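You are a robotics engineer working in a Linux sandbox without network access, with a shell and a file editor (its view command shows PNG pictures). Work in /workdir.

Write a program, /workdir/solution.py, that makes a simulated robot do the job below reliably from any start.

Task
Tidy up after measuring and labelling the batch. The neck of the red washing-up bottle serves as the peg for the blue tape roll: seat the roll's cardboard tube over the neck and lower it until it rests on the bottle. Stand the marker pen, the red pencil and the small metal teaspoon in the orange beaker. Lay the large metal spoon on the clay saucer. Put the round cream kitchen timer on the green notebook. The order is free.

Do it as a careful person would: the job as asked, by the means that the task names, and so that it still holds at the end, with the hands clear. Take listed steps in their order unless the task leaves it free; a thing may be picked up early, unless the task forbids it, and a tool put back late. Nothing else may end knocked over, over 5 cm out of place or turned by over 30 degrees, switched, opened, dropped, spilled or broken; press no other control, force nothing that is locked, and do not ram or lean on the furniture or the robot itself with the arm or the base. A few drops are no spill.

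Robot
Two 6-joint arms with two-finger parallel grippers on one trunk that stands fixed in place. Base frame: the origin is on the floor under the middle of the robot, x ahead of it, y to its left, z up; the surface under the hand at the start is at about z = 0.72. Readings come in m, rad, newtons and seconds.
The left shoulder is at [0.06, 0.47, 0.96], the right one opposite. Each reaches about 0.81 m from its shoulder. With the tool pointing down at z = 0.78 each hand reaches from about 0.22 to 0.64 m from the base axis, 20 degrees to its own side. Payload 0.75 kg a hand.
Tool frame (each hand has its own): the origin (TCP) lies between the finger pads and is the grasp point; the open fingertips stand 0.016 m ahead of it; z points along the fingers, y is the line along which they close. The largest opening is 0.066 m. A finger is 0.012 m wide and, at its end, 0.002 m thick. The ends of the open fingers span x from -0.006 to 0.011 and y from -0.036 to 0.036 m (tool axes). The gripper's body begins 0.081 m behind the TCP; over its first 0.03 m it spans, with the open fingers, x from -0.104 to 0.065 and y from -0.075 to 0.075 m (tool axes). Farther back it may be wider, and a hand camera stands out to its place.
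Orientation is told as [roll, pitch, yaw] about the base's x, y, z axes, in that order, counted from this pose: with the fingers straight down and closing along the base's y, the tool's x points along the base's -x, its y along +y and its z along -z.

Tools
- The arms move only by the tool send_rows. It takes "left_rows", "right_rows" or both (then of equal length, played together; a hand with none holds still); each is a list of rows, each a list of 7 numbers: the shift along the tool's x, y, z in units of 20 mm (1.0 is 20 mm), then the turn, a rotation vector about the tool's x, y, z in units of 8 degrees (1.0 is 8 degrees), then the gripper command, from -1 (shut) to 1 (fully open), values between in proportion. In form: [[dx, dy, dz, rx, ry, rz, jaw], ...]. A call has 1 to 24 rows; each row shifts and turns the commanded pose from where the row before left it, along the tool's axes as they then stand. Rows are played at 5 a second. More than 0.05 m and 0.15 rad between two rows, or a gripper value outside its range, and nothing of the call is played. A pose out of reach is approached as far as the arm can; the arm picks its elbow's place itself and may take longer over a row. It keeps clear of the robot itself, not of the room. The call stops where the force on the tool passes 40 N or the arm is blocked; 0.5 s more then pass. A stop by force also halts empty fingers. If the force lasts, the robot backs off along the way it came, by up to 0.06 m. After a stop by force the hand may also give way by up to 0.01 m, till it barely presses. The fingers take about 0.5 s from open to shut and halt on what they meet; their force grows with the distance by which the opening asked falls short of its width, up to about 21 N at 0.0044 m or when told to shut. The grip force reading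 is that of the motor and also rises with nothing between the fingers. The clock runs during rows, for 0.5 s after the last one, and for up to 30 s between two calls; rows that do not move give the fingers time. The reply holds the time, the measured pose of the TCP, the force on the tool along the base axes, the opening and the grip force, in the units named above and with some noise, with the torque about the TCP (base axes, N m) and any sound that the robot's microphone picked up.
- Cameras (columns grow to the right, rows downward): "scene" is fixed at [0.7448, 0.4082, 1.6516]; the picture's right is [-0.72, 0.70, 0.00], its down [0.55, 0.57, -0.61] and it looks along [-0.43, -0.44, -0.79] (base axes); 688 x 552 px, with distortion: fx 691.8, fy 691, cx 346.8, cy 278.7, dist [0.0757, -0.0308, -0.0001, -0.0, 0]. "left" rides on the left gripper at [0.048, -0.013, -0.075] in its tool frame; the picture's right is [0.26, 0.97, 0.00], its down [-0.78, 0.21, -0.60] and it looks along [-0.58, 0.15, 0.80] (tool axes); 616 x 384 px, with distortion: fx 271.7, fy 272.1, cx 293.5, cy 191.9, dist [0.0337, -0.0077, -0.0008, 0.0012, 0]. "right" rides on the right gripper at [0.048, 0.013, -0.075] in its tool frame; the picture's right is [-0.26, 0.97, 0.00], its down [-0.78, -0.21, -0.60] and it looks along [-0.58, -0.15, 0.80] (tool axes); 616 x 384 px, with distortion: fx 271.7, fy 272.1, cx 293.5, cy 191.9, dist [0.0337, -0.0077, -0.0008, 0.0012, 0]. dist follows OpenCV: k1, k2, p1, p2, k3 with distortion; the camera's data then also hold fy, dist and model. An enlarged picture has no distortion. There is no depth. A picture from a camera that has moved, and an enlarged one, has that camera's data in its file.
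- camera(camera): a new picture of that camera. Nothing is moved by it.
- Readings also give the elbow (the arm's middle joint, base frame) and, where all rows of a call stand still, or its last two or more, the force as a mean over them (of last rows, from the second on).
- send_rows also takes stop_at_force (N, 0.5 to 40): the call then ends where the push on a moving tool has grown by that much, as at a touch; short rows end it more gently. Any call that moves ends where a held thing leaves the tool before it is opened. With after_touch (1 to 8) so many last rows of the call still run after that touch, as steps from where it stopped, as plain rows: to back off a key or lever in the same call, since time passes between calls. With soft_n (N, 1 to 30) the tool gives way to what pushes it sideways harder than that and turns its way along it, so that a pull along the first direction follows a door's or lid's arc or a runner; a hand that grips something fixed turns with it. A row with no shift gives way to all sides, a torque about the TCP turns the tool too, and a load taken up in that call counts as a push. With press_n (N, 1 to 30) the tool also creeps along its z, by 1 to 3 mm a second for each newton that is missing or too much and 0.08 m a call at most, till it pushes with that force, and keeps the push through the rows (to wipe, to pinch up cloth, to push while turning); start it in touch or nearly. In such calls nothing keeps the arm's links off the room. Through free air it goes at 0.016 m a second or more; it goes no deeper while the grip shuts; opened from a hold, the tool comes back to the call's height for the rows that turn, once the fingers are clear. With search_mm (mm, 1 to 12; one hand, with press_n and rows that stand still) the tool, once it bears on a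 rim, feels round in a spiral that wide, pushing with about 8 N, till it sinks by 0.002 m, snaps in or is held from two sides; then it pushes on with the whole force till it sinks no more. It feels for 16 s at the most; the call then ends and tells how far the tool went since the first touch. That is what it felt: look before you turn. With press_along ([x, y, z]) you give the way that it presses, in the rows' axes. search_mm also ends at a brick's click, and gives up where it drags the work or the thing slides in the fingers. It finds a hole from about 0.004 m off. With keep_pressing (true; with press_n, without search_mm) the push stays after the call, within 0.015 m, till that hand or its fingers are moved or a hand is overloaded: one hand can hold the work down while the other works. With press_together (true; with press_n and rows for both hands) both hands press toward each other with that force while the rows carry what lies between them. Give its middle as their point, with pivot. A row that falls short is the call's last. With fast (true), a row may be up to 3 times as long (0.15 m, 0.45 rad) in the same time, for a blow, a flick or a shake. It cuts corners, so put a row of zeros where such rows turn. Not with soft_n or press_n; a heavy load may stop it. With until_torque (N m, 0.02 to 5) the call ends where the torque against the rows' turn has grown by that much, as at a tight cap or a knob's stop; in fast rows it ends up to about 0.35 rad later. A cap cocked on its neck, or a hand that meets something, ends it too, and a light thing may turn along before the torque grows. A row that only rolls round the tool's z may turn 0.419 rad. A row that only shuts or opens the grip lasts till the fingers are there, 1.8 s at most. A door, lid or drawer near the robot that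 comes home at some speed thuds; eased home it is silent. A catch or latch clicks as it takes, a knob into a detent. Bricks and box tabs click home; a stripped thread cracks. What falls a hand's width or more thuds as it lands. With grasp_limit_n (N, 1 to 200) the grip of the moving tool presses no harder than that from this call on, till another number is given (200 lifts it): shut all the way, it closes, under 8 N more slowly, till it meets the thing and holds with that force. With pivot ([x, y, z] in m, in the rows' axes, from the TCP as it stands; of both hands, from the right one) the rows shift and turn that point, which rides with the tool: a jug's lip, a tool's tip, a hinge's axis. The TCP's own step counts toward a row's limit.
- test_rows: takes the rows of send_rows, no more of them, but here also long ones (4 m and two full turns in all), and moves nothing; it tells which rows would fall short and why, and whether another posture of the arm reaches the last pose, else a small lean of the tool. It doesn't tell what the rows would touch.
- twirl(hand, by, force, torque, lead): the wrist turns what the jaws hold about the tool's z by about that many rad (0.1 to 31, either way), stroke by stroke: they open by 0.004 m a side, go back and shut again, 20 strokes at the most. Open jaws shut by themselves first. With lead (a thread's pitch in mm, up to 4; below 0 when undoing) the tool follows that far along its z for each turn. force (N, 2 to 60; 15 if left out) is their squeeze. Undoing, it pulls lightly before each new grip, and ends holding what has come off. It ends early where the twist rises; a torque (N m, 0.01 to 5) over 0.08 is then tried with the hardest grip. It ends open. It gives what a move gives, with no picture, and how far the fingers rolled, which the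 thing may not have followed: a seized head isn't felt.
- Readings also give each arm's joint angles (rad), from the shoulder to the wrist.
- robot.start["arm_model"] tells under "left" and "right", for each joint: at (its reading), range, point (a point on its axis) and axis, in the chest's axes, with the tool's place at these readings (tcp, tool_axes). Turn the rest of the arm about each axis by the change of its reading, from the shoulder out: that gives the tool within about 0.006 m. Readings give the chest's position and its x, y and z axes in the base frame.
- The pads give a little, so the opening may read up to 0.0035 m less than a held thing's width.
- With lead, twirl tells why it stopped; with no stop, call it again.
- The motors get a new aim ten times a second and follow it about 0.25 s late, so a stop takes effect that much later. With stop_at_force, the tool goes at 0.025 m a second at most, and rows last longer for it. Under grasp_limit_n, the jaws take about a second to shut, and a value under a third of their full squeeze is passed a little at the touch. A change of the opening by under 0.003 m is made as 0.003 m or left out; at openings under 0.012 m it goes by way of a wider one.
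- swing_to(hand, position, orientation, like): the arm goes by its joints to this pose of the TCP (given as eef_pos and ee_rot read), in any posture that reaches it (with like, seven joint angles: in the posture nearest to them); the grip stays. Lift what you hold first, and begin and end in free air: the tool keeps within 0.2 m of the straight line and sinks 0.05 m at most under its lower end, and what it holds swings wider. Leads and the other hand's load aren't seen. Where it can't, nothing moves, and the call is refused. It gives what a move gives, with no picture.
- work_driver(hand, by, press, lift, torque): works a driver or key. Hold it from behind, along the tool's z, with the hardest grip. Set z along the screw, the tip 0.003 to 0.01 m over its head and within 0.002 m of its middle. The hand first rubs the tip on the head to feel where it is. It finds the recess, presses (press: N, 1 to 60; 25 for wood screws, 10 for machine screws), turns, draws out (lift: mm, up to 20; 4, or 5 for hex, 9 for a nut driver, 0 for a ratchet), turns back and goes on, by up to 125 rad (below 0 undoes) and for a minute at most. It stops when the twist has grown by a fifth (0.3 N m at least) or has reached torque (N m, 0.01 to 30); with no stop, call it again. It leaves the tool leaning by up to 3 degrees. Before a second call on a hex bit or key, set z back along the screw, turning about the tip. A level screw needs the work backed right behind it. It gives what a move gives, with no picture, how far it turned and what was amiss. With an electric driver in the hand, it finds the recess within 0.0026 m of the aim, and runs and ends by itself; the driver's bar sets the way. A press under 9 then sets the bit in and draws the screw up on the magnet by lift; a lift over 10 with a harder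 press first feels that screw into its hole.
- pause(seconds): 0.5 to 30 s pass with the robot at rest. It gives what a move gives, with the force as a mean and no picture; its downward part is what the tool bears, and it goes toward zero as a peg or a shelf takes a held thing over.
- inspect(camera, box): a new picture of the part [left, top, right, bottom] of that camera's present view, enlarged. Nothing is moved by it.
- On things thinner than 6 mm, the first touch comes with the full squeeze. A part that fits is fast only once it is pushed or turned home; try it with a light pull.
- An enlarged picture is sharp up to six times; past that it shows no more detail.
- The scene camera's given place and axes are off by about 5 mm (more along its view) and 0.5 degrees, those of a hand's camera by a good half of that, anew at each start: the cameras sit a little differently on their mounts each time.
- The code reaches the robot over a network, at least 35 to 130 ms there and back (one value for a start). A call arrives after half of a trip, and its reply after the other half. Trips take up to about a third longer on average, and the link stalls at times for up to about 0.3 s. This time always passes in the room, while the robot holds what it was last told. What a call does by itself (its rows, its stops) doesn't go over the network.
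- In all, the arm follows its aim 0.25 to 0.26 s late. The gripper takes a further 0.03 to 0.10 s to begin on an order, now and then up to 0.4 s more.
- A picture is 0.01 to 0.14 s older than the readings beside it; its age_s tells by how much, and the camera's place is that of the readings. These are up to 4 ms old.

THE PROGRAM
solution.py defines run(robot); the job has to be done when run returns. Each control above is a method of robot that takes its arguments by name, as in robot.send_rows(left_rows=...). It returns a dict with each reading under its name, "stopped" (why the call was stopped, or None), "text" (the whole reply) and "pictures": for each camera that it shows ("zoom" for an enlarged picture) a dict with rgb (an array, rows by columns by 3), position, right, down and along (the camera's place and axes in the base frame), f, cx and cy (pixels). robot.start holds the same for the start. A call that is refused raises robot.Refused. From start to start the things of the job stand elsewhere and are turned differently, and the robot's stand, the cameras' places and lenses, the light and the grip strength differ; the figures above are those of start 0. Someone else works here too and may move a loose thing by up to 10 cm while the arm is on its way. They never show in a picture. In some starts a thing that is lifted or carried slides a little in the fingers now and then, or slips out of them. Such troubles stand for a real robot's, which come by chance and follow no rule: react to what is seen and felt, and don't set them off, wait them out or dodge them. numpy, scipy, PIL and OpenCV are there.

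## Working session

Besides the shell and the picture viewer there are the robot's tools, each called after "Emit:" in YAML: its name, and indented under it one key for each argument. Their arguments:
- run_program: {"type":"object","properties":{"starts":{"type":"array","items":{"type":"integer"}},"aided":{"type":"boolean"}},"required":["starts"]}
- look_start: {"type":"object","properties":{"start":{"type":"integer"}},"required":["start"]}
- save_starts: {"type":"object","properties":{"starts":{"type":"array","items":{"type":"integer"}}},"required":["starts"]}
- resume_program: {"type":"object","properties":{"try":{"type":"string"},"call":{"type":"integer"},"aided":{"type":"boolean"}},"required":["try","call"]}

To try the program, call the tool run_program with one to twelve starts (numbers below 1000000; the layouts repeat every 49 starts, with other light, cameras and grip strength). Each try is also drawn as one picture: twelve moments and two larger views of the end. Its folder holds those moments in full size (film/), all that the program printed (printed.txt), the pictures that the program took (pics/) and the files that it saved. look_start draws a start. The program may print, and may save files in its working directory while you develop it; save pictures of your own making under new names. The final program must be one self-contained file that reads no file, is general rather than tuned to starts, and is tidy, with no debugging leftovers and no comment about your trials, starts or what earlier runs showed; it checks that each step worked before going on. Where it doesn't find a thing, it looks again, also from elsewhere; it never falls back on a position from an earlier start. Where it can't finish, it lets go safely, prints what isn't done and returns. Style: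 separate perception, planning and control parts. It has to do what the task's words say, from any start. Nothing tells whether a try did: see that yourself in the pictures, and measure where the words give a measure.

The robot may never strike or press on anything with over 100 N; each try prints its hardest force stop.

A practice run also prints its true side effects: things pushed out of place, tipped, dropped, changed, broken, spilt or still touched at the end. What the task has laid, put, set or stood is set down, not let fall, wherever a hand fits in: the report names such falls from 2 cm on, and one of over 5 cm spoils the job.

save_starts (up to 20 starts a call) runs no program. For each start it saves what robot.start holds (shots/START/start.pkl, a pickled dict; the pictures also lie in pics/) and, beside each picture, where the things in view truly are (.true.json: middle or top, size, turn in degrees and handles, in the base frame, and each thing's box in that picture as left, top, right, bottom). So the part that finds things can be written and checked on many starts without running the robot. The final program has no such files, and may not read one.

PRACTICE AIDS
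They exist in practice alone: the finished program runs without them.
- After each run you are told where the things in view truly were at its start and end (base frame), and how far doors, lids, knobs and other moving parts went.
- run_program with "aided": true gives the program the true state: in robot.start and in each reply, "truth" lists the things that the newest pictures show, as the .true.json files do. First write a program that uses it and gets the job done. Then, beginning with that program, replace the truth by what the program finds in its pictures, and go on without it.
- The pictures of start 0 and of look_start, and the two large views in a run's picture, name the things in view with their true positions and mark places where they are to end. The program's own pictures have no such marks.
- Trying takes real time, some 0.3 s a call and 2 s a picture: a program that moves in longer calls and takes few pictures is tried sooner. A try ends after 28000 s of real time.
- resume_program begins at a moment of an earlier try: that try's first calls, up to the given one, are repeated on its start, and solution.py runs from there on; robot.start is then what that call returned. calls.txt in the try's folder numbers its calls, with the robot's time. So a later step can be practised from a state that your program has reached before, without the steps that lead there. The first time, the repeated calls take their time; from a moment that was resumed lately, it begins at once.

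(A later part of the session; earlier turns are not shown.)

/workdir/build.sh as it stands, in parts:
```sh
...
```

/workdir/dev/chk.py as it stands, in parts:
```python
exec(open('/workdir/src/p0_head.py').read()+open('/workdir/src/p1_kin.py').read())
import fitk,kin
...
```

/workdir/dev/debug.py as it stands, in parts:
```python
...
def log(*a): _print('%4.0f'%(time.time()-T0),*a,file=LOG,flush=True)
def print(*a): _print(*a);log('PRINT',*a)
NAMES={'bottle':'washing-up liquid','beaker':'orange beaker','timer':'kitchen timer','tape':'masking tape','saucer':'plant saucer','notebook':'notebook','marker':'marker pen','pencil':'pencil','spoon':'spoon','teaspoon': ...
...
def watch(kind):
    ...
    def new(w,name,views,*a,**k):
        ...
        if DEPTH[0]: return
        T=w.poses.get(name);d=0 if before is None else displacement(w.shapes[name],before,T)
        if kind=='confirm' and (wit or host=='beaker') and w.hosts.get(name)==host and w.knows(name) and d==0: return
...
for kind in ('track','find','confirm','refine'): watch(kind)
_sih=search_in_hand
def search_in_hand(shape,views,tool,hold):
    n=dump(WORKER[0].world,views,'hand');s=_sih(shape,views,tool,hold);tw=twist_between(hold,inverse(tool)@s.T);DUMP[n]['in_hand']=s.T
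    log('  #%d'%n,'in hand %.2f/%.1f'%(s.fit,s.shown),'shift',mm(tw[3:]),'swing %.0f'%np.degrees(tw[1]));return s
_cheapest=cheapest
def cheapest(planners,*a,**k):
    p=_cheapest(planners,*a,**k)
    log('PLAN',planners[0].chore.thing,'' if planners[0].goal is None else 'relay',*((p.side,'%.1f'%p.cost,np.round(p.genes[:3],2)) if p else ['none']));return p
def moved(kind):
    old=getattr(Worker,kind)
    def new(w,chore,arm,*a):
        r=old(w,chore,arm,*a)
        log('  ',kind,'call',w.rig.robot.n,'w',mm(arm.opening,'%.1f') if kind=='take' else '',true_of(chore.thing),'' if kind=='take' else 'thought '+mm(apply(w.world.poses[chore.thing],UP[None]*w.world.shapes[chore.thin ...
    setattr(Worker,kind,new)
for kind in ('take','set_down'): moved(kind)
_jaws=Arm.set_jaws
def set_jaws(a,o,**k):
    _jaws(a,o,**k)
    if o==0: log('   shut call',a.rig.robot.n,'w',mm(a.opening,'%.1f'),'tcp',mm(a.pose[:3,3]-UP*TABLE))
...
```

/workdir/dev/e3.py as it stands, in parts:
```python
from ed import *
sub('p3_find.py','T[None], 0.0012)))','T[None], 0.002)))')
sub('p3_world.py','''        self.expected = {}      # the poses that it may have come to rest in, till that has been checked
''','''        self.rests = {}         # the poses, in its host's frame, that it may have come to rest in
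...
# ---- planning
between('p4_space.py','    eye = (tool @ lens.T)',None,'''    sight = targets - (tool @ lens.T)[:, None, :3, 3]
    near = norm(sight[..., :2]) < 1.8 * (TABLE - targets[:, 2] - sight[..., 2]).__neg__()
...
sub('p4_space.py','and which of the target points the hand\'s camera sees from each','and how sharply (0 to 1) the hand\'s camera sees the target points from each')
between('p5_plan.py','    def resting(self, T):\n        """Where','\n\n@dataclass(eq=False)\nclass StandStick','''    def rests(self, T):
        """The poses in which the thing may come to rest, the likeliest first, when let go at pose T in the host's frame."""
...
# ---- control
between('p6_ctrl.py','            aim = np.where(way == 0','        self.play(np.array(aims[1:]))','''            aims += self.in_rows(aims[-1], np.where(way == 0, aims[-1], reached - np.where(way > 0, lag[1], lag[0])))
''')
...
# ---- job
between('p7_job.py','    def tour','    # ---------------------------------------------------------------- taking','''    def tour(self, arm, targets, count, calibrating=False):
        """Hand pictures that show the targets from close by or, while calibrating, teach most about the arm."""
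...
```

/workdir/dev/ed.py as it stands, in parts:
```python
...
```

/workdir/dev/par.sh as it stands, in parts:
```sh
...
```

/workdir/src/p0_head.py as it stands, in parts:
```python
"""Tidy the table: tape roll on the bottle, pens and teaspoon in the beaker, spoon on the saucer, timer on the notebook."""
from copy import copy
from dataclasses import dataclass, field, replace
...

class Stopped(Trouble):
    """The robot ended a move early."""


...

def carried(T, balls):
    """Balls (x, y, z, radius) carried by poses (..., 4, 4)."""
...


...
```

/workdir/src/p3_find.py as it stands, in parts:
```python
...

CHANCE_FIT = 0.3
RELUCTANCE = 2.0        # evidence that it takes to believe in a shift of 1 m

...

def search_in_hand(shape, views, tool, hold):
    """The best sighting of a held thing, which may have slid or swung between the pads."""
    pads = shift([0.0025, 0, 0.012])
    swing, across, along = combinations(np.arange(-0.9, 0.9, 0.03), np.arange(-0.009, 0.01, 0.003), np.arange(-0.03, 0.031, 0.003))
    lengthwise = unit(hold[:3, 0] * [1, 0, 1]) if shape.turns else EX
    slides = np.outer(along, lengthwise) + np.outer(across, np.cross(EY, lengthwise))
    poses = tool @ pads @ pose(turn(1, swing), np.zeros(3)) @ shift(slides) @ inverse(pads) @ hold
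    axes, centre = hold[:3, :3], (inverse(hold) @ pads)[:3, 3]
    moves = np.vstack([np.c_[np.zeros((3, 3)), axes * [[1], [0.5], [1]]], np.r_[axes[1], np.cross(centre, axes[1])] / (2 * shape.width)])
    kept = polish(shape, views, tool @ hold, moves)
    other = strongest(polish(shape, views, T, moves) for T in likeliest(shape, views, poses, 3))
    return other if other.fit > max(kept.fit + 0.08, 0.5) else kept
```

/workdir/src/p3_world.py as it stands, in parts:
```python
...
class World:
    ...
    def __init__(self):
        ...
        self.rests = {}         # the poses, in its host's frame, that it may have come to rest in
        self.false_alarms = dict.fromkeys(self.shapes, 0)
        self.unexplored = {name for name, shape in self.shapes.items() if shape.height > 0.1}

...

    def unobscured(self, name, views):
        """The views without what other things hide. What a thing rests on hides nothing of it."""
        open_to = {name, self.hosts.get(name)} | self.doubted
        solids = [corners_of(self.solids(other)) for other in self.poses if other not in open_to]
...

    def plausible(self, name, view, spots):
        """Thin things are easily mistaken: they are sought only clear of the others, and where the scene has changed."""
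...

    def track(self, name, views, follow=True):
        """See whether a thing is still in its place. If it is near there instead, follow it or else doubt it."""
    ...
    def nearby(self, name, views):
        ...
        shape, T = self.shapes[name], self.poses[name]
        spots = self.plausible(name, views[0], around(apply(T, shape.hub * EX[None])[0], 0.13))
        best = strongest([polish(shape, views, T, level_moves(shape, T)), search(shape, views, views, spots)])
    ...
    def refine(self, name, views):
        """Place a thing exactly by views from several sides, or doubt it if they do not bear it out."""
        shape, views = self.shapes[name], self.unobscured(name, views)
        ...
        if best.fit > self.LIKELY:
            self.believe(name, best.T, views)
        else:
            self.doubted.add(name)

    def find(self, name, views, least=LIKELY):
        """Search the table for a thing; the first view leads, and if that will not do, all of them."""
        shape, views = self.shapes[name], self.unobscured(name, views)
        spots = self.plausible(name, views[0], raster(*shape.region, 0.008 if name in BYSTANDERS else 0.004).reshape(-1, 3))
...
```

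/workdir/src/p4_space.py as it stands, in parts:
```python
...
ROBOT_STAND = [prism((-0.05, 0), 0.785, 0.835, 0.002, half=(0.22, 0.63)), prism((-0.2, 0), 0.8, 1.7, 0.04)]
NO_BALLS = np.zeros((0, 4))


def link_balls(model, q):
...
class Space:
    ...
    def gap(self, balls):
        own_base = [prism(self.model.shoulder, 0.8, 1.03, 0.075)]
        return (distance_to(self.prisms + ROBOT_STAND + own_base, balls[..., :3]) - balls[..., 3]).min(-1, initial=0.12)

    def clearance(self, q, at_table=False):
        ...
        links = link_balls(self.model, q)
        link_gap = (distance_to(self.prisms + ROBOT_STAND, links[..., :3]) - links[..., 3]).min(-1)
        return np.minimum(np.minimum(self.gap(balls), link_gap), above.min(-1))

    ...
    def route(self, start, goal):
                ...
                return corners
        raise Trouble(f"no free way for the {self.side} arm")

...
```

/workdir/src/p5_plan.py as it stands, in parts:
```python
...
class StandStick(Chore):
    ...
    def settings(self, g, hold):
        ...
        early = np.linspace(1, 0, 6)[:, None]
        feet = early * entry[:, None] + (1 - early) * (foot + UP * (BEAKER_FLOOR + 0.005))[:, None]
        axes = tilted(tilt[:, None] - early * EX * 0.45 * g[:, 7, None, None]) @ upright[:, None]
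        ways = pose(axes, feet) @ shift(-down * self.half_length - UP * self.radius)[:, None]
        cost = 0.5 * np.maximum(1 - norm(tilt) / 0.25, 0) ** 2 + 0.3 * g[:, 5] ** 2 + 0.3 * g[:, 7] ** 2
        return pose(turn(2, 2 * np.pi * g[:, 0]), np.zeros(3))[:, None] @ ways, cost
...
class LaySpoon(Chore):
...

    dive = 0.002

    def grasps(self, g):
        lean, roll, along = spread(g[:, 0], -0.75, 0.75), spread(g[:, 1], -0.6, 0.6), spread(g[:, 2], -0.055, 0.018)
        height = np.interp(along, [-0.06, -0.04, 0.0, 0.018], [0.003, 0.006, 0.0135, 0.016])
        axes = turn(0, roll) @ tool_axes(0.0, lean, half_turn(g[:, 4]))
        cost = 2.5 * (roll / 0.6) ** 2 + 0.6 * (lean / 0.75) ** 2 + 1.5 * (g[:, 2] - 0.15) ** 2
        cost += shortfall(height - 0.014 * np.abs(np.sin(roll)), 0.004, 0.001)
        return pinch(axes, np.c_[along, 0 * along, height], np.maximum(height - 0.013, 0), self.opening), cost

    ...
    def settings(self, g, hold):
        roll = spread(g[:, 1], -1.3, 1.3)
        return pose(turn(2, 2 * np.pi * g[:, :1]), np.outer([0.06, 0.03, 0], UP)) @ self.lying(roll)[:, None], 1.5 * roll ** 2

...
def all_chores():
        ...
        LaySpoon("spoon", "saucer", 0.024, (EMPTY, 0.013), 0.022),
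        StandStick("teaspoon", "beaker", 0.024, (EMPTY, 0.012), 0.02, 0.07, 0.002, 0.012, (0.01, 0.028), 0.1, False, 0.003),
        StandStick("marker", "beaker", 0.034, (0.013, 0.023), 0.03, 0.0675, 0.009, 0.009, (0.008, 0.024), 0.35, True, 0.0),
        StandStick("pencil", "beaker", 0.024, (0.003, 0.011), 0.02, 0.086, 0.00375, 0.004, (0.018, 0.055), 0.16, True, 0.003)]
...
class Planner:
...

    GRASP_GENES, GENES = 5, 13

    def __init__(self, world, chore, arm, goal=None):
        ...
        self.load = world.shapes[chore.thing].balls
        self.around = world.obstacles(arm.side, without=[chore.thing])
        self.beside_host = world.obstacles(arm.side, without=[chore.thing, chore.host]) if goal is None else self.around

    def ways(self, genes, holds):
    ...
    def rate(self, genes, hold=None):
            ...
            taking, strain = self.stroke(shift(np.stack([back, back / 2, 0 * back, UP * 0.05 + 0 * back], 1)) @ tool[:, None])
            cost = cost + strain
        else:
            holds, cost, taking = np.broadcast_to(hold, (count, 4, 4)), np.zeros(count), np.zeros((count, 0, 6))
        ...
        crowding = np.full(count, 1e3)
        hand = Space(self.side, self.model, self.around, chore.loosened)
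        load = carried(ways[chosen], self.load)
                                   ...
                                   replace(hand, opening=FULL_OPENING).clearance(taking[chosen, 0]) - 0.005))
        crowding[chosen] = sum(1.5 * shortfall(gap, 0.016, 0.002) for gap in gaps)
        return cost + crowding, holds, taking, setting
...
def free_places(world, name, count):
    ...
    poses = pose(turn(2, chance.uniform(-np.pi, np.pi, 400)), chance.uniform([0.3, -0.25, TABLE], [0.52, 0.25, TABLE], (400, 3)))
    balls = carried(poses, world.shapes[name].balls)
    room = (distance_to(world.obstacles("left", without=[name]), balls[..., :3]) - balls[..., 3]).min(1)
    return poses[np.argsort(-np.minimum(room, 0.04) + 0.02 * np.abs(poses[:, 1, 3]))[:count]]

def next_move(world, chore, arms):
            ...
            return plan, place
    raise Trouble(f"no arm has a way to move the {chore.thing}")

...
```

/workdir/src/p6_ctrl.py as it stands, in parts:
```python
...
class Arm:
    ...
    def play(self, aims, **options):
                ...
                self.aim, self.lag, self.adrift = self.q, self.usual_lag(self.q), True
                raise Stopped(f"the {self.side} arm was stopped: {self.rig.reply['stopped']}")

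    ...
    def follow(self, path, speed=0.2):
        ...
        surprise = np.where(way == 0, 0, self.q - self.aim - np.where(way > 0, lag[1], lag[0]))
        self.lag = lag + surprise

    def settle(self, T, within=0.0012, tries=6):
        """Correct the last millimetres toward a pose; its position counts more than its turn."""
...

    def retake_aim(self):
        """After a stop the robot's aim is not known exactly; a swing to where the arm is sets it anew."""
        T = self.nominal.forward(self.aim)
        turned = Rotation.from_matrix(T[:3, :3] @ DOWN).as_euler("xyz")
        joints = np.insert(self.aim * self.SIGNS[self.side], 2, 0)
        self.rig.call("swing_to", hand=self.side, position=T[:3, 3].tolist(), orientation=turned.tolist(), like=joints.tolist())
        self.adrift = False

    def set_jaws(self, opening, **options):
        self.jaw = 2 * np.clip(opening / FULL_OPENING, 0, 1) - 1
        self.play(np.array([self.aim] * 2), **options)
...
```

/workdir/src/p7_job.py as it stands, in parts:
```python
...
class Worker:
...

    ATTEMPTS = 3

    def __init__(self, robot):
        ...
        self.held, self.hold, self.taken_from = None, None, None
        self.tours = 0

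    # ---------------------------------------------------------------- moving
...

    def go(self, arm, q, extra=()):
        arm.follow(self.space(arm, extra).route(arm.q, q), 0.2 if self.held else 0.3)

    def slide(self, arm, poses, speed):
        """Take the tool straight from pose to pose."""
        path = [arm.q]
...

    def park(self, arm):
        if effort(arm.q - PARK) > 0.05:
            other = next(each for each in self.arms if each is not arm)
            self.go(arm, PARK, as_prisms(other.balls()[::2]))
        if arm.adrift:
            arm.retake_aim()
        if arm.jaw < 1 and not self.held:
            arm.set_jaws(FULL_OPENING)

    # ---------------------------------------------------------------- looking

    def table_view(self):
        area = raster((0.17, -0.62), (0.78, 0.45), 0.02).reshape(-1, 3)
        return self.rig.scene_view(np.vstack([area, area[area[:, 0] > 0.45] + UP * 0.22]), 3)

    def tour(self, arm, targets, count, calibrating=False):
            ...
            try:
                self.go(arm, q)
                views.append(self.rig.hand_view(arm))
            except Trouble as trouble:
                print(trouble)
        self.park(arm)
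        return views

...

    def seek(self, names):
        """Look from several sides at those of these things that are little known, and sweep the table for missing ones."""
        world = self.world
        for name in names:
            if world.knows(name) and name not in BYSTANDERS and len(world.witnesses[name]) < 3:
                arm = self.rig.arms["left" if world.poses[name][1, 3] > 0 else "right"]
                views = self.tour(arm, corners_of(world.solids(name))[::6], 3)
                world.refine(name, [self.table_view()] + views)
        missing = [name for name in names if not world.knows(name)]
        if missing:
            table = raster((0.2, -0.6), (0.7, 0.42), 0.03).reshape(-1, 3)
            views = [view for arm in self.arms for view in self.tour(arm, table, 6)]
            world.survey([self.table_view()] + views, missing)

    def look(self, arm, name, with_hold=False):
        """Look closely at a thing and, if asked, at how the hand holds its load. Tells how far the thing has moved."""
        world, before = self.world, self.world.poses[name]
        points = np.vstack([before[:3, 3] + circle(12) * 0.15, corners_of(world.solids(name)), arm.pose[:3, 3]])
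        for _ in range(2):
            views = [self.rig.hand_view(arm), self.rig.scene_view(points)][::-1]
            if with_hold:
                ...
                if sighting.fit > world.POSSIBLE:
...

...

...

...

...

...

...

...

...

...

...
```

View /workdir/dev/m.png

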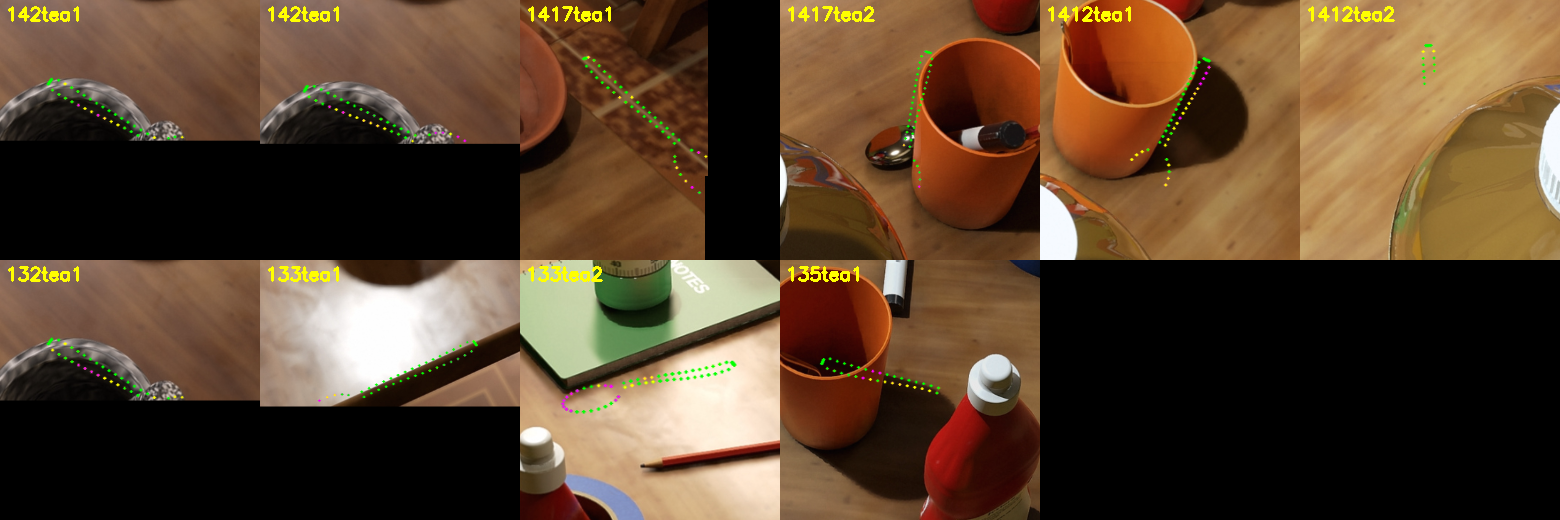

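```bash
cd /workdir/dev && cat t27.py && python - <<'E'
from ed import *
# ---- perception
between('p3_find.py','def search_in_hand',None,'''def search_in_hand(shape, views, tool, hold):
    """The hold of a thing that may have slid or swung between the pads. It takes clear evidence to change it."""
    pads = shift([0.0025, 0, 0.012])
    axes, centre = hold[:3, :3], (inverse(hold) @ pads)[:3, 3]
    moves = np.vstack([np.c_[np.zeros((3, 3)), axes * [[1], [0.5], [1]]], np.r_[axes[1], np.cross(centre, axes[1])] / (2 * shape.width)])
    best = polish(shape, views, tool @ hold, moves, 0.0015)
    if best.fit < CLEAR_FIT:
        swing, across, along = combinations(np.arange(-0.9, 0.9, 0.03), np.arange(-0.009, 0.01, 0.003), np.arange(-0.021, 0.022, 0.003))
        lengthwise = unit(hold[:3, 0] * [1, 0, 1]) if shape.turns else EX
        slides = np.outer(along, lengthwise) + np.outer(across, np.cross(EY, lengthwise))
        poses = tool @ pads @ pose(turn(1, swing), np.zeros(3)) @ shift(slides) @ inverse(pads) @ hold
        other = strongest(polish(shape, views, T, moves) for T in likeliest(shape, views, poses, 3))
        best = other if other.fit > best.fit + 0.25 else best
    return inverse(tool) @ best.T if best.fit > CLEAR_FIT else hold
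''')
sub('p3_find.py','CHANCE_FIT = 0.3\n','CHANCE_FIT, CLEAR_FIT = 0.3, 0.67\n')
sub('p3_world.py','''        self.false_alarms = dict''','''        self.bad_grasps = {name: [] for name in self.things}    # holds that the hand failed to get
        self.false_alarms = dict''')
sub('p3_world.py','''    def unobscured(self, name, views):
        """The views without what other things hide. What a thing rests on hides nothing of it."""
        open_to = {name, self.hosts.get(name)} | self.doubted''','''    def unobscured(self, name, views, host=None):
        """The views without what other things hide. What a thing rests on, or is about to, hides nothing of it."""
        open_to = {name, host, self.hosts.get(name)} | self.doubted''')
between('p3_world.py','    def plausible','    def track','''    def plausible(self, name, views, spots):
        """Thin things are easily mistaken: they are sought only clear of the others, and where the scene has changed.
        Where the scene camera does not see, it takes a hand's camera."""
        shape = self.shapes[name]
        if not shape.thin:
            return spots
        others = [solid for other in self.poses if other != name and self.knows(other) for solid in self.solids(other)]
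        points = spots + UP * 0.008
        keep = (distance_to(others, points) > 0.6 * shape.solids[-1][5]) & np.any([view.sees(points) for view in views], 0)
        if name in self.last_seen:
            differs, seen = changes(views[0], self.last_seen[name], points)
            keep &= differs | ~seen
        return spots[keep]

''')
sub('p3_world.py','self.plausible(name, views[0], ','self.plausible(name, views, ')
sub('p3_world.py','''        """Place a thing exactly by views from several sides, or doubt it if they do not bear it out."""''','''        """Place a thing exactly by views from several sides. If they do not bear it out, it is to be sought anew."""''')
sub('p3_world.py','''            self.believe(name, best.T, views)
        else:
            self.doubted.add(name)

    def find''','''            self.believe(name, best.T, views)
        elif shape.thin:
            del self.poses[name], self.last_seen[name]
        else:
            self.doubted.add(name)

    def find''')
# ---- planning
sub('p4_space.py','''        link_gap = (distance_to(self.prisms + ROBOT_STAND, links[..., :3]) - links[..., 3]).min(-1)
        return np.minimum(np.minimum(self.gap(balls), link_gap), above.min(-1))''','''        as_read = carried(Kinematics(self.model.shoulder).forward(q), body)
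        return np.min([self.gap(balls), above.min(-1), least_gap(self.prisms + ROBOT_STAND, links),
                       least_gap(ROBOT_STAND, as_read) - SELF_MARGIN], 0)''')
sub('p4_space.py','''        return (distance_to(self.prisms + ROBOT_STAND + own_base, balls[..., :3]) - balls[..., 3]).min(-1, initial=0.12)''','''        return least_gap(self.prisms + ROBOT_STAND + own_base, balls)''')
sub('p4_space.py','''NO_BALLS = np.zeros((0, 4))

''','''SELF_MARGIN = 0.005     # the robot keeps this far from its stand, by where its readings put the hand
NO_BALLS = np.zeros((0, 4))


def least_gap(prisms, balls):
    return (distance_to(prisms, balls[..., :3]) - balls[..., 3]).min(-1, initial=0.12)

''')
sub('p5_plan.py','''    balls = carried(poses, world.shapes[name].balls)
    room = (distance_to(world.obstacles("left", without=[name]), balls[..., :3]) - balls[..., 3]).min(1)
''','''    room = least_gap(world.obstacles("left", without=[name]), carried(poses, world.shapes[name].balls))
''')
sub('p5_plan.py','''        feet = early * entry[:, None] + (1 - early) * (foot + UP * (BEAKER_FLOOR + 0.005))[:, None]''','''        feet = early * entry[:, None] + (1 - early) * (foot + np.outer(BEAKER_FLOOR + spread(g[:, 8], 0.004, 0.012), UP))[:, None]''')
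sub('p5_plan.py','''0.3 * g[:, 5] ** 2 + 0.3 * g[:, 7] ** 2''','''0.3 * (g[:, [5, 7, 8]] ** 2).sum(1)''')
sub('p5_plan.py','GRASP_GENES, GENES = 5, 13','GRASP_GENES, GENES = 5, 14')
sub('p5_plan.py','''    dive = 0.002

''','''    dive, snug = 0.002, 0.005

''')
sub('p5_plan.py','spread(g[:, 2], -0.055, 0.018)','spread(g[:, 2], -0.058, -0.012)')
sub('p5_plan.py','np.interp(along, [-0.06, -0.04, 0.0, 0.018], [0.003, 0.006, 0.0135, 0.016])','np.interp(along, [-0.06, -0.04, 0.0], [0.003, 0.006, 0.0135])')
sub('p5_plan.py','1.5 * (g[:, 2] - 0.15) ** 2','(g[:, 2] - 0.3) ** 2')
sub('p5_plan.py','np.c_[along, 0 * along, height], np.maximum(height - 0.013, 0), self.opening)','np.c_[along, 0 * along, height], 0.0, self.opening)')
sub('p5_plan.py','''        roll = spread(g[:, 1], -1.3, 1.3)
        return pose(turn(2, 2 * np.pi * g[:, :1]), np.outer([0.06, 0.03, 0], UP)) @ self.lying(roll)[:, None], 1.5 * roll ** 2''','''        roll, heights = spread(g[:, 1], -1.3, 1.3), np.array([0.06, 0.03, 0]) + 0.008 * g[:, 2:3]
        ways = pose(turn(2, 2 * np.pi * g[:, :1]), heights[..., None] * UP) @ self.lying(roll)[:, None]
        return ways, 1.5 * roll ** 2 + 0.4 * g[:, 2] ** 2''')
sub('p5_plan.py','0.012, (0.01, 0.028), 0.1, False','0.012, (0.016, 0.03), 0.1, False')
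sub('p5_plan.py','0.009, (0.008, 0.024), 0.35','0.009, (0.012, 0.026), 0.35')
sub('p5_plan.py','''        self.around = world.obstacles(arm.side, without=[chore.thing])
        self.beside_host = world.obstacles(arm.side, without=[chore.thing, chore.host]) if goal is None else self.around
''','''        self.bad_grasps = world.bad_grasps[chore.thing]
        self.around = self.beside_host = self.at_host = world.obstacles(arm.side, without=[chore.thing])
        if goal is None:
            self.beside_host = world.obstacles(arm.side, without=[chore.thing, chore.host])
            self.at_host = self.beside_host + shrunk(world.solids(chore.host), chore.snug)
''')
sub('p5_plan.py','''            cost = cost + strain
        else:''','''            cost = cost + strain + sum(1.5 * np.exp(-np.square((holds - bad)[:, :3] / [0.25, 0.25, 0.25, 0.025]).sum((1, 2)))
                                       for bad in self.bad_grasps)
        else:''')
between('p5_plan.py','        hand = Space(self.side, self.model, self.around, chore.loosened)','        crowding[chosen]','''        hand, load = Space(self.side, self.model, self.at_host, chore.loosened), carried(ways[chosen], self.load)
        gaps = [hand.clearance(setting[chosen], at_table=self.goal is not None).min(1), hand.gap(load[:, :-1]).min(1) + 0.003,
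                replace(hand, prisms=self.beside_host).gap(load[:, -1]) + 0.003]
        if hold is None:
            hand = Space(self.side, self.model, self.around, chore.opening)
            gaps.append(np.minimum(hand.clearance(taking[chosen, 1:], at_table=True).min(1),
                                   replace(hand, opening=FULL_OPENING).clearance(taking[chosen, 0]) - 0.005))
''')
sub('p0_head.py','''def carried(T, balls):''','''def shrunk(prisms, by):
    return [[*solid[:7], solid[7] - by, *solid[8:]] for solid in prisms]


def carried(T, balls):''')
sub('p0_head.py','''class Stopped(Trouble):
    """The robot ended a move early."""
''','''class Impasse(Trouble):
    """A chore cannot be done as things stand; the job goes on with the others first."""
''')
sub('p5_plan.py','''raise Trouble(f"no arm has a way''','''raise Impasse(f"no arm has a way''')
sub('p6_ctrl.py','raise Stopped(','raise Trouble(')
E
grep -n "Stopped" ../src/*.py debug.py; ./par.sh t27.py
```

```text
from lib import *
import sys,time
SH=all_shapes();R={**pickle.load(open('r1.pkl','rb')),**pickle.load(open('r2.pkl','rb'))} if 0 else pickle.load(open('found.pkl','rb'))
class W:
    shapes=SH
    def obstacles(s,side,without=()):
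        P=[prism((0.95,0),TABLE,0.95,0.01,half=(0.2,1.0))]
        for n,T in s.poses.items():
            if n in without: continue
            P+=placed(SH[n].solids,T) if T[2,2]>0.98 else as_prisms(carried(T,SH[n].balls))
        return P
class A:
    def __init__(s,side): s.side=side;s.model=Kinematics([0.06,0.47 if side=='left' else -0.47,0.96])
for k in map(int,sys.argv[2:]):
    tr=truths(load_log(k));w=W();w.poses={n:tpose(tr[NAMES[n]]) if n in NAMES else R[k,n][0] for n in SH};out=[];t0=time.time()
    for c in all_chores():
        ps=[Planner(w,c,A(s)).best() for s in SIDES];p=min(ps,key=lambda p:p.cost)
        out.append('%s %4.1f/%4.1f'%(c.thing[:3],min(ps[0].cost,99),min(ps[1].cost,99))+('!' if p.cost>5 else ' '))
        H=w.poses[c.host];w.poses[c.thing]=H@c.rests(inverse(H)@A(p.side).model.forward(p.setting[-3])@p.hold)[0]
    print('%2d'%k,*out,'%.0fs'%(time.time()-t0),flush=True)
Traceback (most recent call last):
  File "/workdir/dev/t27.py", line 17, in <module>
    ps=[Planner(w,c,A(s)).best() for s in SIDES];p=min(ps,key=lambda p:p.cost)
        ~~~~~~~^^^^^^^^^^
  File "/workdir/src/p5_plan.py", line 215, in __init__
    self.bad_grasps = world.bad_grasps[chore.thing]
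                      ^^^^^^^^^^^^^^^^
AttributeError: 'W' object has no attribute 'bad_grasps'
Traceback (most recent call last):
  File "/workdir/dev/t27.py", line 17, in <module>
    ps=[Planner(w,c,A(s)).best() for s in SIDES];p=min(ps,key=lambda p:p.cost)
        ~~~~~~~^^^^^^^^^^
  File "/workdir/src/p5_plan.py", line 215, in __init__
    self.bad_grasps = world.bad_grasps[chore.thing]
                      ^^^^^^^^^^^^^^^^
AttributeError: 'W' object has no attribute 'bad_grasps'
```

```bash
cd /workdir/dev && cat > t27.py <<'E'
from lib import *
import sys,time
SH=all_shapes();R=pickle.load(open('found.pkl','rb'))
class A:
    def __init__(s,side): s.side=side;s.model=Kinematics([0.06,0.47 if side=='left' else -0.47,0.96])
def layout(k):
    tr=truths(load_log(k));w=World();w.unexplored=set();w.poses={n:tpose(tr[NAMES[n]]) if n in NAMES else R[k,n][0] for n in SH};return w
if __name__=='__main__':
  for k in map(int,sys.argv[2:]):
    w=layout(k);out=[];t0=time.time()
    for c in all_chores():
        p=cheapest([Planner(w,c,A(s)) for s in SIDES])
        if p is None: out.append(c.thing[:3]+' NONE');continue
        g=p.genes
        out.append('%s %s%3.1f'%(c.thing[:3],p.side[0],p.cost)+('!' if p.cost>4 else ' ')+('(%.1f %.1f)'%(g[2],g[13]) if c.host=='beaker' else '(%.1f %.1f %.1f)'%(g[1],g[2],g[7]) if c.thing=='spoon' else ''))
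        H=w.poses[c.host];w.poses[c.thing]=H@c.rests(inverse(H)@A(p.side).model.forward(p.setting[-3])@p.hold)[0]
    print('%2d'%k,*out,'%.0fs'%(time.time()-t0),flush=True)
E
./par.sh t27.py
```

```text
 0 tim r0.3  tap r2.1  spo l0.1 (0.5 0.2 0.1) tea r0.2 (0.4 0.4) mar r2.1 (0.1 0.9) pen r0.9 (0.0 0.1) 17s
 1 tim r0.3  tap l1.8  spo l1.7 (0.3 1.0 0.0) tea r0.6 (0.1 0.6) mar l2.2 (0.2 1.0) pen r0.9 (0.1 0.6) 15s
 2 tim r0.3  tap l1.9  spo l4.8!(0.9 1.0 0.2) tea r2.5 (0.0 0.9) mar r0.5 (0.3 0.5) pen r0.6 (0.7 0.2) 20s
 3 tim r0.3  tap l1.8  spo l1.0 (0.7 0.3 0.2) tea r0.3 (0.2 0.4) mar r1.3 (0.1 0.9) pen r0.6 (0.3 0.2) 16s
 4 tim r0.3  tap l2.2  spo l1.5 (0.3 1.0 0.1) tea r0.8 (0.1 0.9) mar r2.2 (0.3 0.9) pen r0.6 (0.1 0.2) 16s
 5 tim r0.3  tap l2.1  spo l0.1 (0.5 0.2 0.0) tea l0.2 (0.4 0.2) mar l1.5 (0.1 0.9) pen r0.8 (0.6 0.5) 15s
 6 tim r0.3  tap l1.7  spo l1.6 (0.8 0.6 0.8) tea r0.2 (0.4 0.0) mar r2.0 (0.1 1.0) pen r0.9 (0.5 0.5) 16s
 7 tim r0.3  tap l1.9  spo l1.3 (0.4 1.0 0.0) tea r1.6 (0.4 0.1) mar l1.7 (0.2 0.9) pen r0.8 (0.3 0.3) 16s
 8 tim r0.3  tap l1.7  spo l0.3 (0.4 0.2 0.0) tea r1.7 (0.1 0.9) mar l2.2 (0.5 0.9) pen r0.5 (0.3 0.2) 16s
 9 tim r0.3  tap l1.8  spo l0.3 (0.4 0.2 0.1) tea r1.2 (0.0 0.7) mar l0.8 (0.0 0.7) pen r1.1 (0.1 0.4) 15s
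10 tim r0.3  tap l1.8  spo l0.2 (0.6 0.2 0.1) tea r0.5 (0.2 0.4) mar r2.2 (0.2 1.0) pen r0.6 (0.3 0.4) 16s
11 tim r0.3  tap l1.7  spo l1.6 (0.8 0.6 0.9) tea r0.1 (0.5 0.1) mar l2.1 (0.1 0.8) pen r0.6 (0.4 0.2) 16s
12 tim r0.3  tap l1.9  spo l1.0 (0.7 0.2 0.0) tea r0.8 (0.0 0.6) mar r1.5 (0.0 0.7) pen l0.5 (0.3 0.2) 16s
13 tim r0.4  tap l1.8  spo l1.7 (0.7 1.0 0.0) tea r1.8 (0.0 1.0) mar r0.5 (0.1 0.2) pen r0.5 (0.6 0.4) 16s
14 tim r0.3  tap l1.8  spo l0.1 (0.5 0.1 0.0) tea r0.2 (0.4 0.1) mar r1.6 (0.1 1.0) pen r0.7 (0.4 0.4) 16s
15 tim r0.4  tap l2.0  spo l2.1 (0.8 1.0 0.1) tea r2.2 (0.2 1.0) mar r1.7 (0.2 0.9) pen r0.4 (0.4 0.3) 15s
16 tim r0.3  tap l1.8  spo l0.1 (0.5 0.1 0.0) tea r0.2 (0.3 0.2) mar l1.9 (0.0 0.7) pen r0.8 (0.2 0.4) 16s
17 tim r0.3  tap l1.7  spo l0.3 (0.4 0.2 0.1) tea NONE mar l0.4 (0.3 0.2) pen l0.9 (0.4 0.6) 19s
18 tim r0.3  tap r1.8  spo l1.5 (0.2 0.6 0.8) tea r0.3 (0.3 0.4) mar r2.0 (0.3 1.0) pen r0.5 (0.3 0.1) 16s
19 tim r0.3  tap l2.0  spo l0.8 (0.4 0.2 0.1) tea r3.9 (0.0 1.0) mar r1.1 (0.2 0.8) pen r0.8 (0.1 0.1) 21s
```

```bash
cd /workdir/dev && python - <<'E'
from ed import *
sub('p6_ctrl.py','''        self.lag = lag + surprise
''','''        self.lag = lag + surprise
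        self.adrift |= effort(self.lag - self.usual_lag(q)).max() > 0.03
''')
between('p6_ctrl.py','    def retake_aim','    def set_jaws','''    def retake_aim(self):
        """After the arm was stopped or held back, the robot's aim is not known exactly; a swing on the spot sets it anew."""
        q = self.q
        T = self.nominal.forward(q)
        turned = Rotation.from_matrix(T[:3, :3] @ DOWN).as_euler("xyz")
        joints = np.insert(q * self.SIGNS[self.side], 2, 0)
        self.rig.call("swing_to", hand=self.side, position=T[:3, 3].tolist(), orientation=turned.tolist(), like=joints.tolist())
        self.aim, self.lag, self.adrift = q, self.usual_lag(q), False

''')
sub('p7_job.py','''    ATTEMPTS = 3
''','''    ROUNDS, ATTEMPTS = 3, 5
''')
sub('p7_job.py','''        self.tours = 0
''','''        self.tours, self.backdrop = 0, None
''')
sub('p7_job.py','''    def go(self, arm, q, extra=()):
''','''    def go(self, arm, q, extra=()):
        if arm.adrift:
            with tolerated():
                arm.retake_aim()
''')
between('p7_job.py','    def park','    # ---------------------------------------------------------------- looking','''    def park(self, arm):
        """Out of the way and out of the scene camera's sight, with the jaws open."""
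        other = next(each for each in self.arms if each is not arm)
        for attempt in range(3):
            with tolerated():
                if attempt:
                    self.rise(arm, 0.04)
                if effort(arm.q - PARK) > 0.05:
                    self.go(arm, PARK, as_prisms(other.balls()[::2]))
                if arm.jaw < 1:
                    arm.set_jaws(FULL_OPENING)
                return
        raise Trouble(f"the {arm.side} arm cannot get out of the way")

''')
sub('p7_job.py','''        return self.rig.scene_view(np.vstack([area, area[area[:, 0] > 0.45] + UP * 0.22]), 3)
''','''        self.backdrop = self.rig.scene_view(np.vstack([area, area[area[:, 0] > 0.45] + UP * 0.22]), 3)
        return self.backdrop
''')
sub('p7_job.py','''            try:
                self.go(arm, q)
                views.append(self.rig.hand_view(arm))
            except Trouble as trouble:
                print(trouble)
''','''            with tolerated():
                self.go(arm, q)
                views.append(self.rig.hand_view(arm))
''')
between('p7_job.py','    def seek','    # ---------------------------------------------------------------- taking','''    def seek(self, names):
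        """Look from several sides at those of these things that are little known, and sweep the table for missing ones."""
        views = self.make_sure(names)
        missing = [name for name in names if not self.world.knows(name)]
        if missing:
            table = raster((0.2, -0.6), (0.7, 0.42), 0.03).reshape(-1, 3)
            views += [view for arm in self.arms for view in self.tour(arm, table, 6)]
            self.world.survey([self.table_view()] + views, missing)
            self.make_sure(missing)

    def make_sure(self, names):
        world, views = self.world, []
        for name in names:
            if world.knows(name) and name not in BYSTANDERS and len(world.witnesses[name]) < 3:
                arm = self.rig.arms["left" if world.poses[name][1, 3] > 0 else "right"]
                views += self.tour(arm, corners_of(world.solids(name))[::6], 3)
                world.refine(name, [self.table_view()] + views)
        return views

    def look(self, arm, name, at_load=False):
        """Look closely at a thing and, if asked, at how the hand holds its load. Tells how far the thing has moved."""
        world, before = self.world, self.world.poses[name]
        points = np.vstack([before[:3, 3] + circle(12) * 0.15, corners_of(world.solids(name)), arm.pose[:3, 3] + UP * 0.04])
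        for _ in range(2):
            hand, scene = self.rig.hand_view(arm), self.rig.scene_view(points)
            if at_load:
                views = world.unobscured(self.held, [scene.since(self.backdrop), hand], name)
                self.hold = search_in_hand(world.shapes[self.held], views, arm.pose, self.hold)
            if self.held:
                world.poses[self.held] = arm.pose @ self.hold
            if name == self.held:
                return 0.0
            world.track(name, [scene, hand], follow=self.held is not None)
            if world.knows(name):
                return displacement(world.shapes[name], before, world.poses[name])
        raise Trouble(f"the {name} is not where it was")

''')
between('p7_job.py','    def take(self','    def check_grip','''    def take(self, chore, arm, plan, goal):
        world = self.world
        for _ in range(5):
            self.go(arm, plan.taking[0])
            self.look(arm, chore.thing)
            plan = self.replan(chore, arm, plan, goal)
            if effort(plan.taking[0] - arm.q) < 0.04:
                break
        else:
            raise Trouble(f"there is no steady way to take the {chore.thing}")
        arm.set_jaws(chore.opening)
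        self.close_in(chore, arm, plan, 0.028)
        self.look(arm, chore.thing)
        if self.close_in(chore, arm, plan, 0.008) > 0.004 or not self.grip(chore, arm, plan):
            world.bad_grasps[chore.thing].append(plan.hold)
            raise Trouble(f"the {arm.side} hand did not get the {chore.thing}")
        self.taken_from = world.poses[chore.thing]
        hold = inverse(arm.pose) @ self.taken_from
        self.held, self.hold = chore.thing, pose(plan.hold[:3, :3], np.where(EY, plan.hold[:3, 3], hold[:3, 3]))
        self.rise(arm, 0.05)
        self.check_grip(arm)
        return plan

    def close_in(self, chore, arm, plan, short):
        """Bring the tool to its grasp, but for a distance short of it. Tells by how much it misses that place."""
        grasp = self.world.poses[chore.thing] @ inverse(plan.hold)
        T = shift(unit(chore.approach(grasp)) * short) @ grasp
        self.slide(arm, [T], 0.06)
        if short > 0:
            arm.settle(T)
        return norm(arm.pose[:3, 3] - T[:3, 3])

    def grip(self, chore, arm, plan):
        """Go the last bit and shut the jaws in two steps, so that they meet the thing softly. Tells whether they have it."""
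        self.close_in(chore, arm, plan, -chore.dive)
        arm.set_jaws(chore.widths[1])
        arm.set_jaws(0)
        return chore.widths[0] < arm.opening < chore.widths[1]

''')
sub('p7_job.py','with_hold=True','at_load=True')
between('p7_job.py','    def back_off',None,'''    def back_off(self, arm):
        """Straight up, till the load is above whatever it is in or on."""
        height = 0.04
        if self.held:
            space, balls = self.space(arm), carried(arm.pose @ self.hold, self.world.shapes[self.held].balls)
            heights = np.arange(0.02, 0.16, 0.01)
            beside = np.vstack([np.zeros(3), circle(8) * 0.02])
            gaps = space.gap(carried(shift(beside + heights[:, None, None] * UP), balls)).min(1)
            height = heights[np.argmax(gaps > 0.005)]
        self.rise(arm, height)

    def recover(self, chore, arm):
        """What is still in the grip goes to its host by another way, or else back onto the table. Then the hand lets go."""
        goals = [None, None, self.taken_from, *free_places(self.world, chore.thing, 6)] if self.held else []
        while self.held and arm.opening > EMPTY and goals:
            goal = goals.pop(0)
            with tolerated():
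                self.back_off(arm)
                plan = cheapest([Planner(self.world, chore, arm, goal)], self.hold)
                if plan and (goal is not None or self.world.knows(chore.host)):
                    return self.set_down(chore, arm, plan, goal)
        if self.held:
            self.world.suppose(self.held, self.taken_from)
            self.held = self.hold = None
        if arm.opening < chore.loosened:
            arm.set_jaws(chore.loosened)
        self.back_off(arm)

    # ---------------------------------------------------------------- the whole

    def attempt(self, chore):
        """One move of a thing, and a look at what came of it."""
        self.seek([chore.host, chore.thing])
        for name in (chore.host, chore.thing):
            if not self.world.knows(name):
                raise Impasse(f"the {name} is not to be seen")
        plan, goal = next_move(self.world, chore, self.arms)
        arm = self.rig.arms[plan.side]
        try:
            self.set_down(chore, arm, self.take(chore, arm, plan, goal), goal)
        except Trouble as trouble:
            print(trouble)
            with tolerated():
                self.recover(chore, arm)
        self.park(arm)
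        self.world.survey([self.table_view()], self.world.things)

    def work(self):
        self.explore()
        for chore in self.chores * self.ROUNDS:
            with tolerated(Impasse):
                for _ in range(self.ATTEMPTS):
                    if not self.world.done(chore):
                        self.attempt(chore)


def run(robot):
    worker = Worker(robot)
    with tolerated():
        worker.work()
    for chore in worker.chores:
        if not worker.world.done(chore):
            print(f"not done: the {chore.thing} is not known to be on or in the {chore.host}")
''')
sub('p0_head.py','''class Impasse(Trouble):
    """A chore cannot be done as things stand; the job goes on with the others first."""
''','''class Impasse(Trouble):
    """A chore cannot be done as things stand; the job goes on with the others first."""


@contextmanager
def tolerated(kind=Trouble):
    """Tell of such a trouble and go on."""
    try:
        yield
    except kind as trouble:
        print(trouble)
''')
sub('p0_head.py','from copy import copy','from contextlib import contextmanager\nfrom copy import copy')
# ---- debug hooks
between('/workdir/dev/debug.py','_sih=search_in_hand','_cheapest=','''_sih=search_in_hand
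CEN={'timer':0.017,'tape':0.0125,'spoon':0.0085,'teaspoon':0.0065,'marker':0.009,'pencil':0.00375}
def resid(W,T):
    t=W.rig.robot.truth.get(NAMES[W.held]);host=[c.host for c in W.chores if c.thing==W.held][0];h=W.rig.robot.truth.get(NAMES[host])
    if not t or not h: return ''
    d=t['centre']+(W.world.poses[host][:3,3]-h['centre'])*[1,1,0]-apply(T,UP[None]*CEN[W.held])[0]
    return '%s tilt%+.0f'%(mm(d),t['tilt']-np.degrees(np.arccos(np.clip(T[2,2],-1,1))))
def search_in_hand(shape,views,tool,hold):
    W=WORKER[0];n=dump(W.world,[RAW[0],views[1]],'hand');h=_sih(shape,views,tool,hold);tw=twist_between(hold,h);DUMP[n]['in_hand']=tool@h
    log('  #%d'%n,'in hand %.2f'%judge(shape,views,tool@h).fit,'resid',resid(W,tool@hold),*(['-> shift',mm(tw[3:]),'swing %.0f'%np.degrees(tw[1]),'resid',resid(W,tool@h)] if tw.any() and norm(tw[3:])>0.0015 else []));return h
RAW=[None];_sv=Rig.scene_view
def scene_view(r,*a): RAW[0]=_sv(r,*a);return RAW[0]
Rig.scene_view=scene_view
_retake=Arm.retake_aim
def retake_aim(a):
    p=a.pose;_retake(a);log('   retake',a.side,'moved',mm(a.pose[:3,3]-p[:3,3]))
Arm.retake_aim=retake_aim
''')
sub('/workdir/dev/debug.py',"d=0 if before is None else","d=0 if before is None or T is None else")
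sub('/workdir/dev/debug.py',"def print(*a): _print(*a);log('PRINT',*a)","def print(*a): _print(*a);log('PRINT',*[str(x).replace('; the commanded pose is now the measured one','') for x in a])")
E
cd .. && ./build.sh dev/debug.py && python -c "import pyflakes" 2>&1 | tail -1
```

```text
2148 solution.py
ModuleNotFoundError: No module named 'pyflakes'
```

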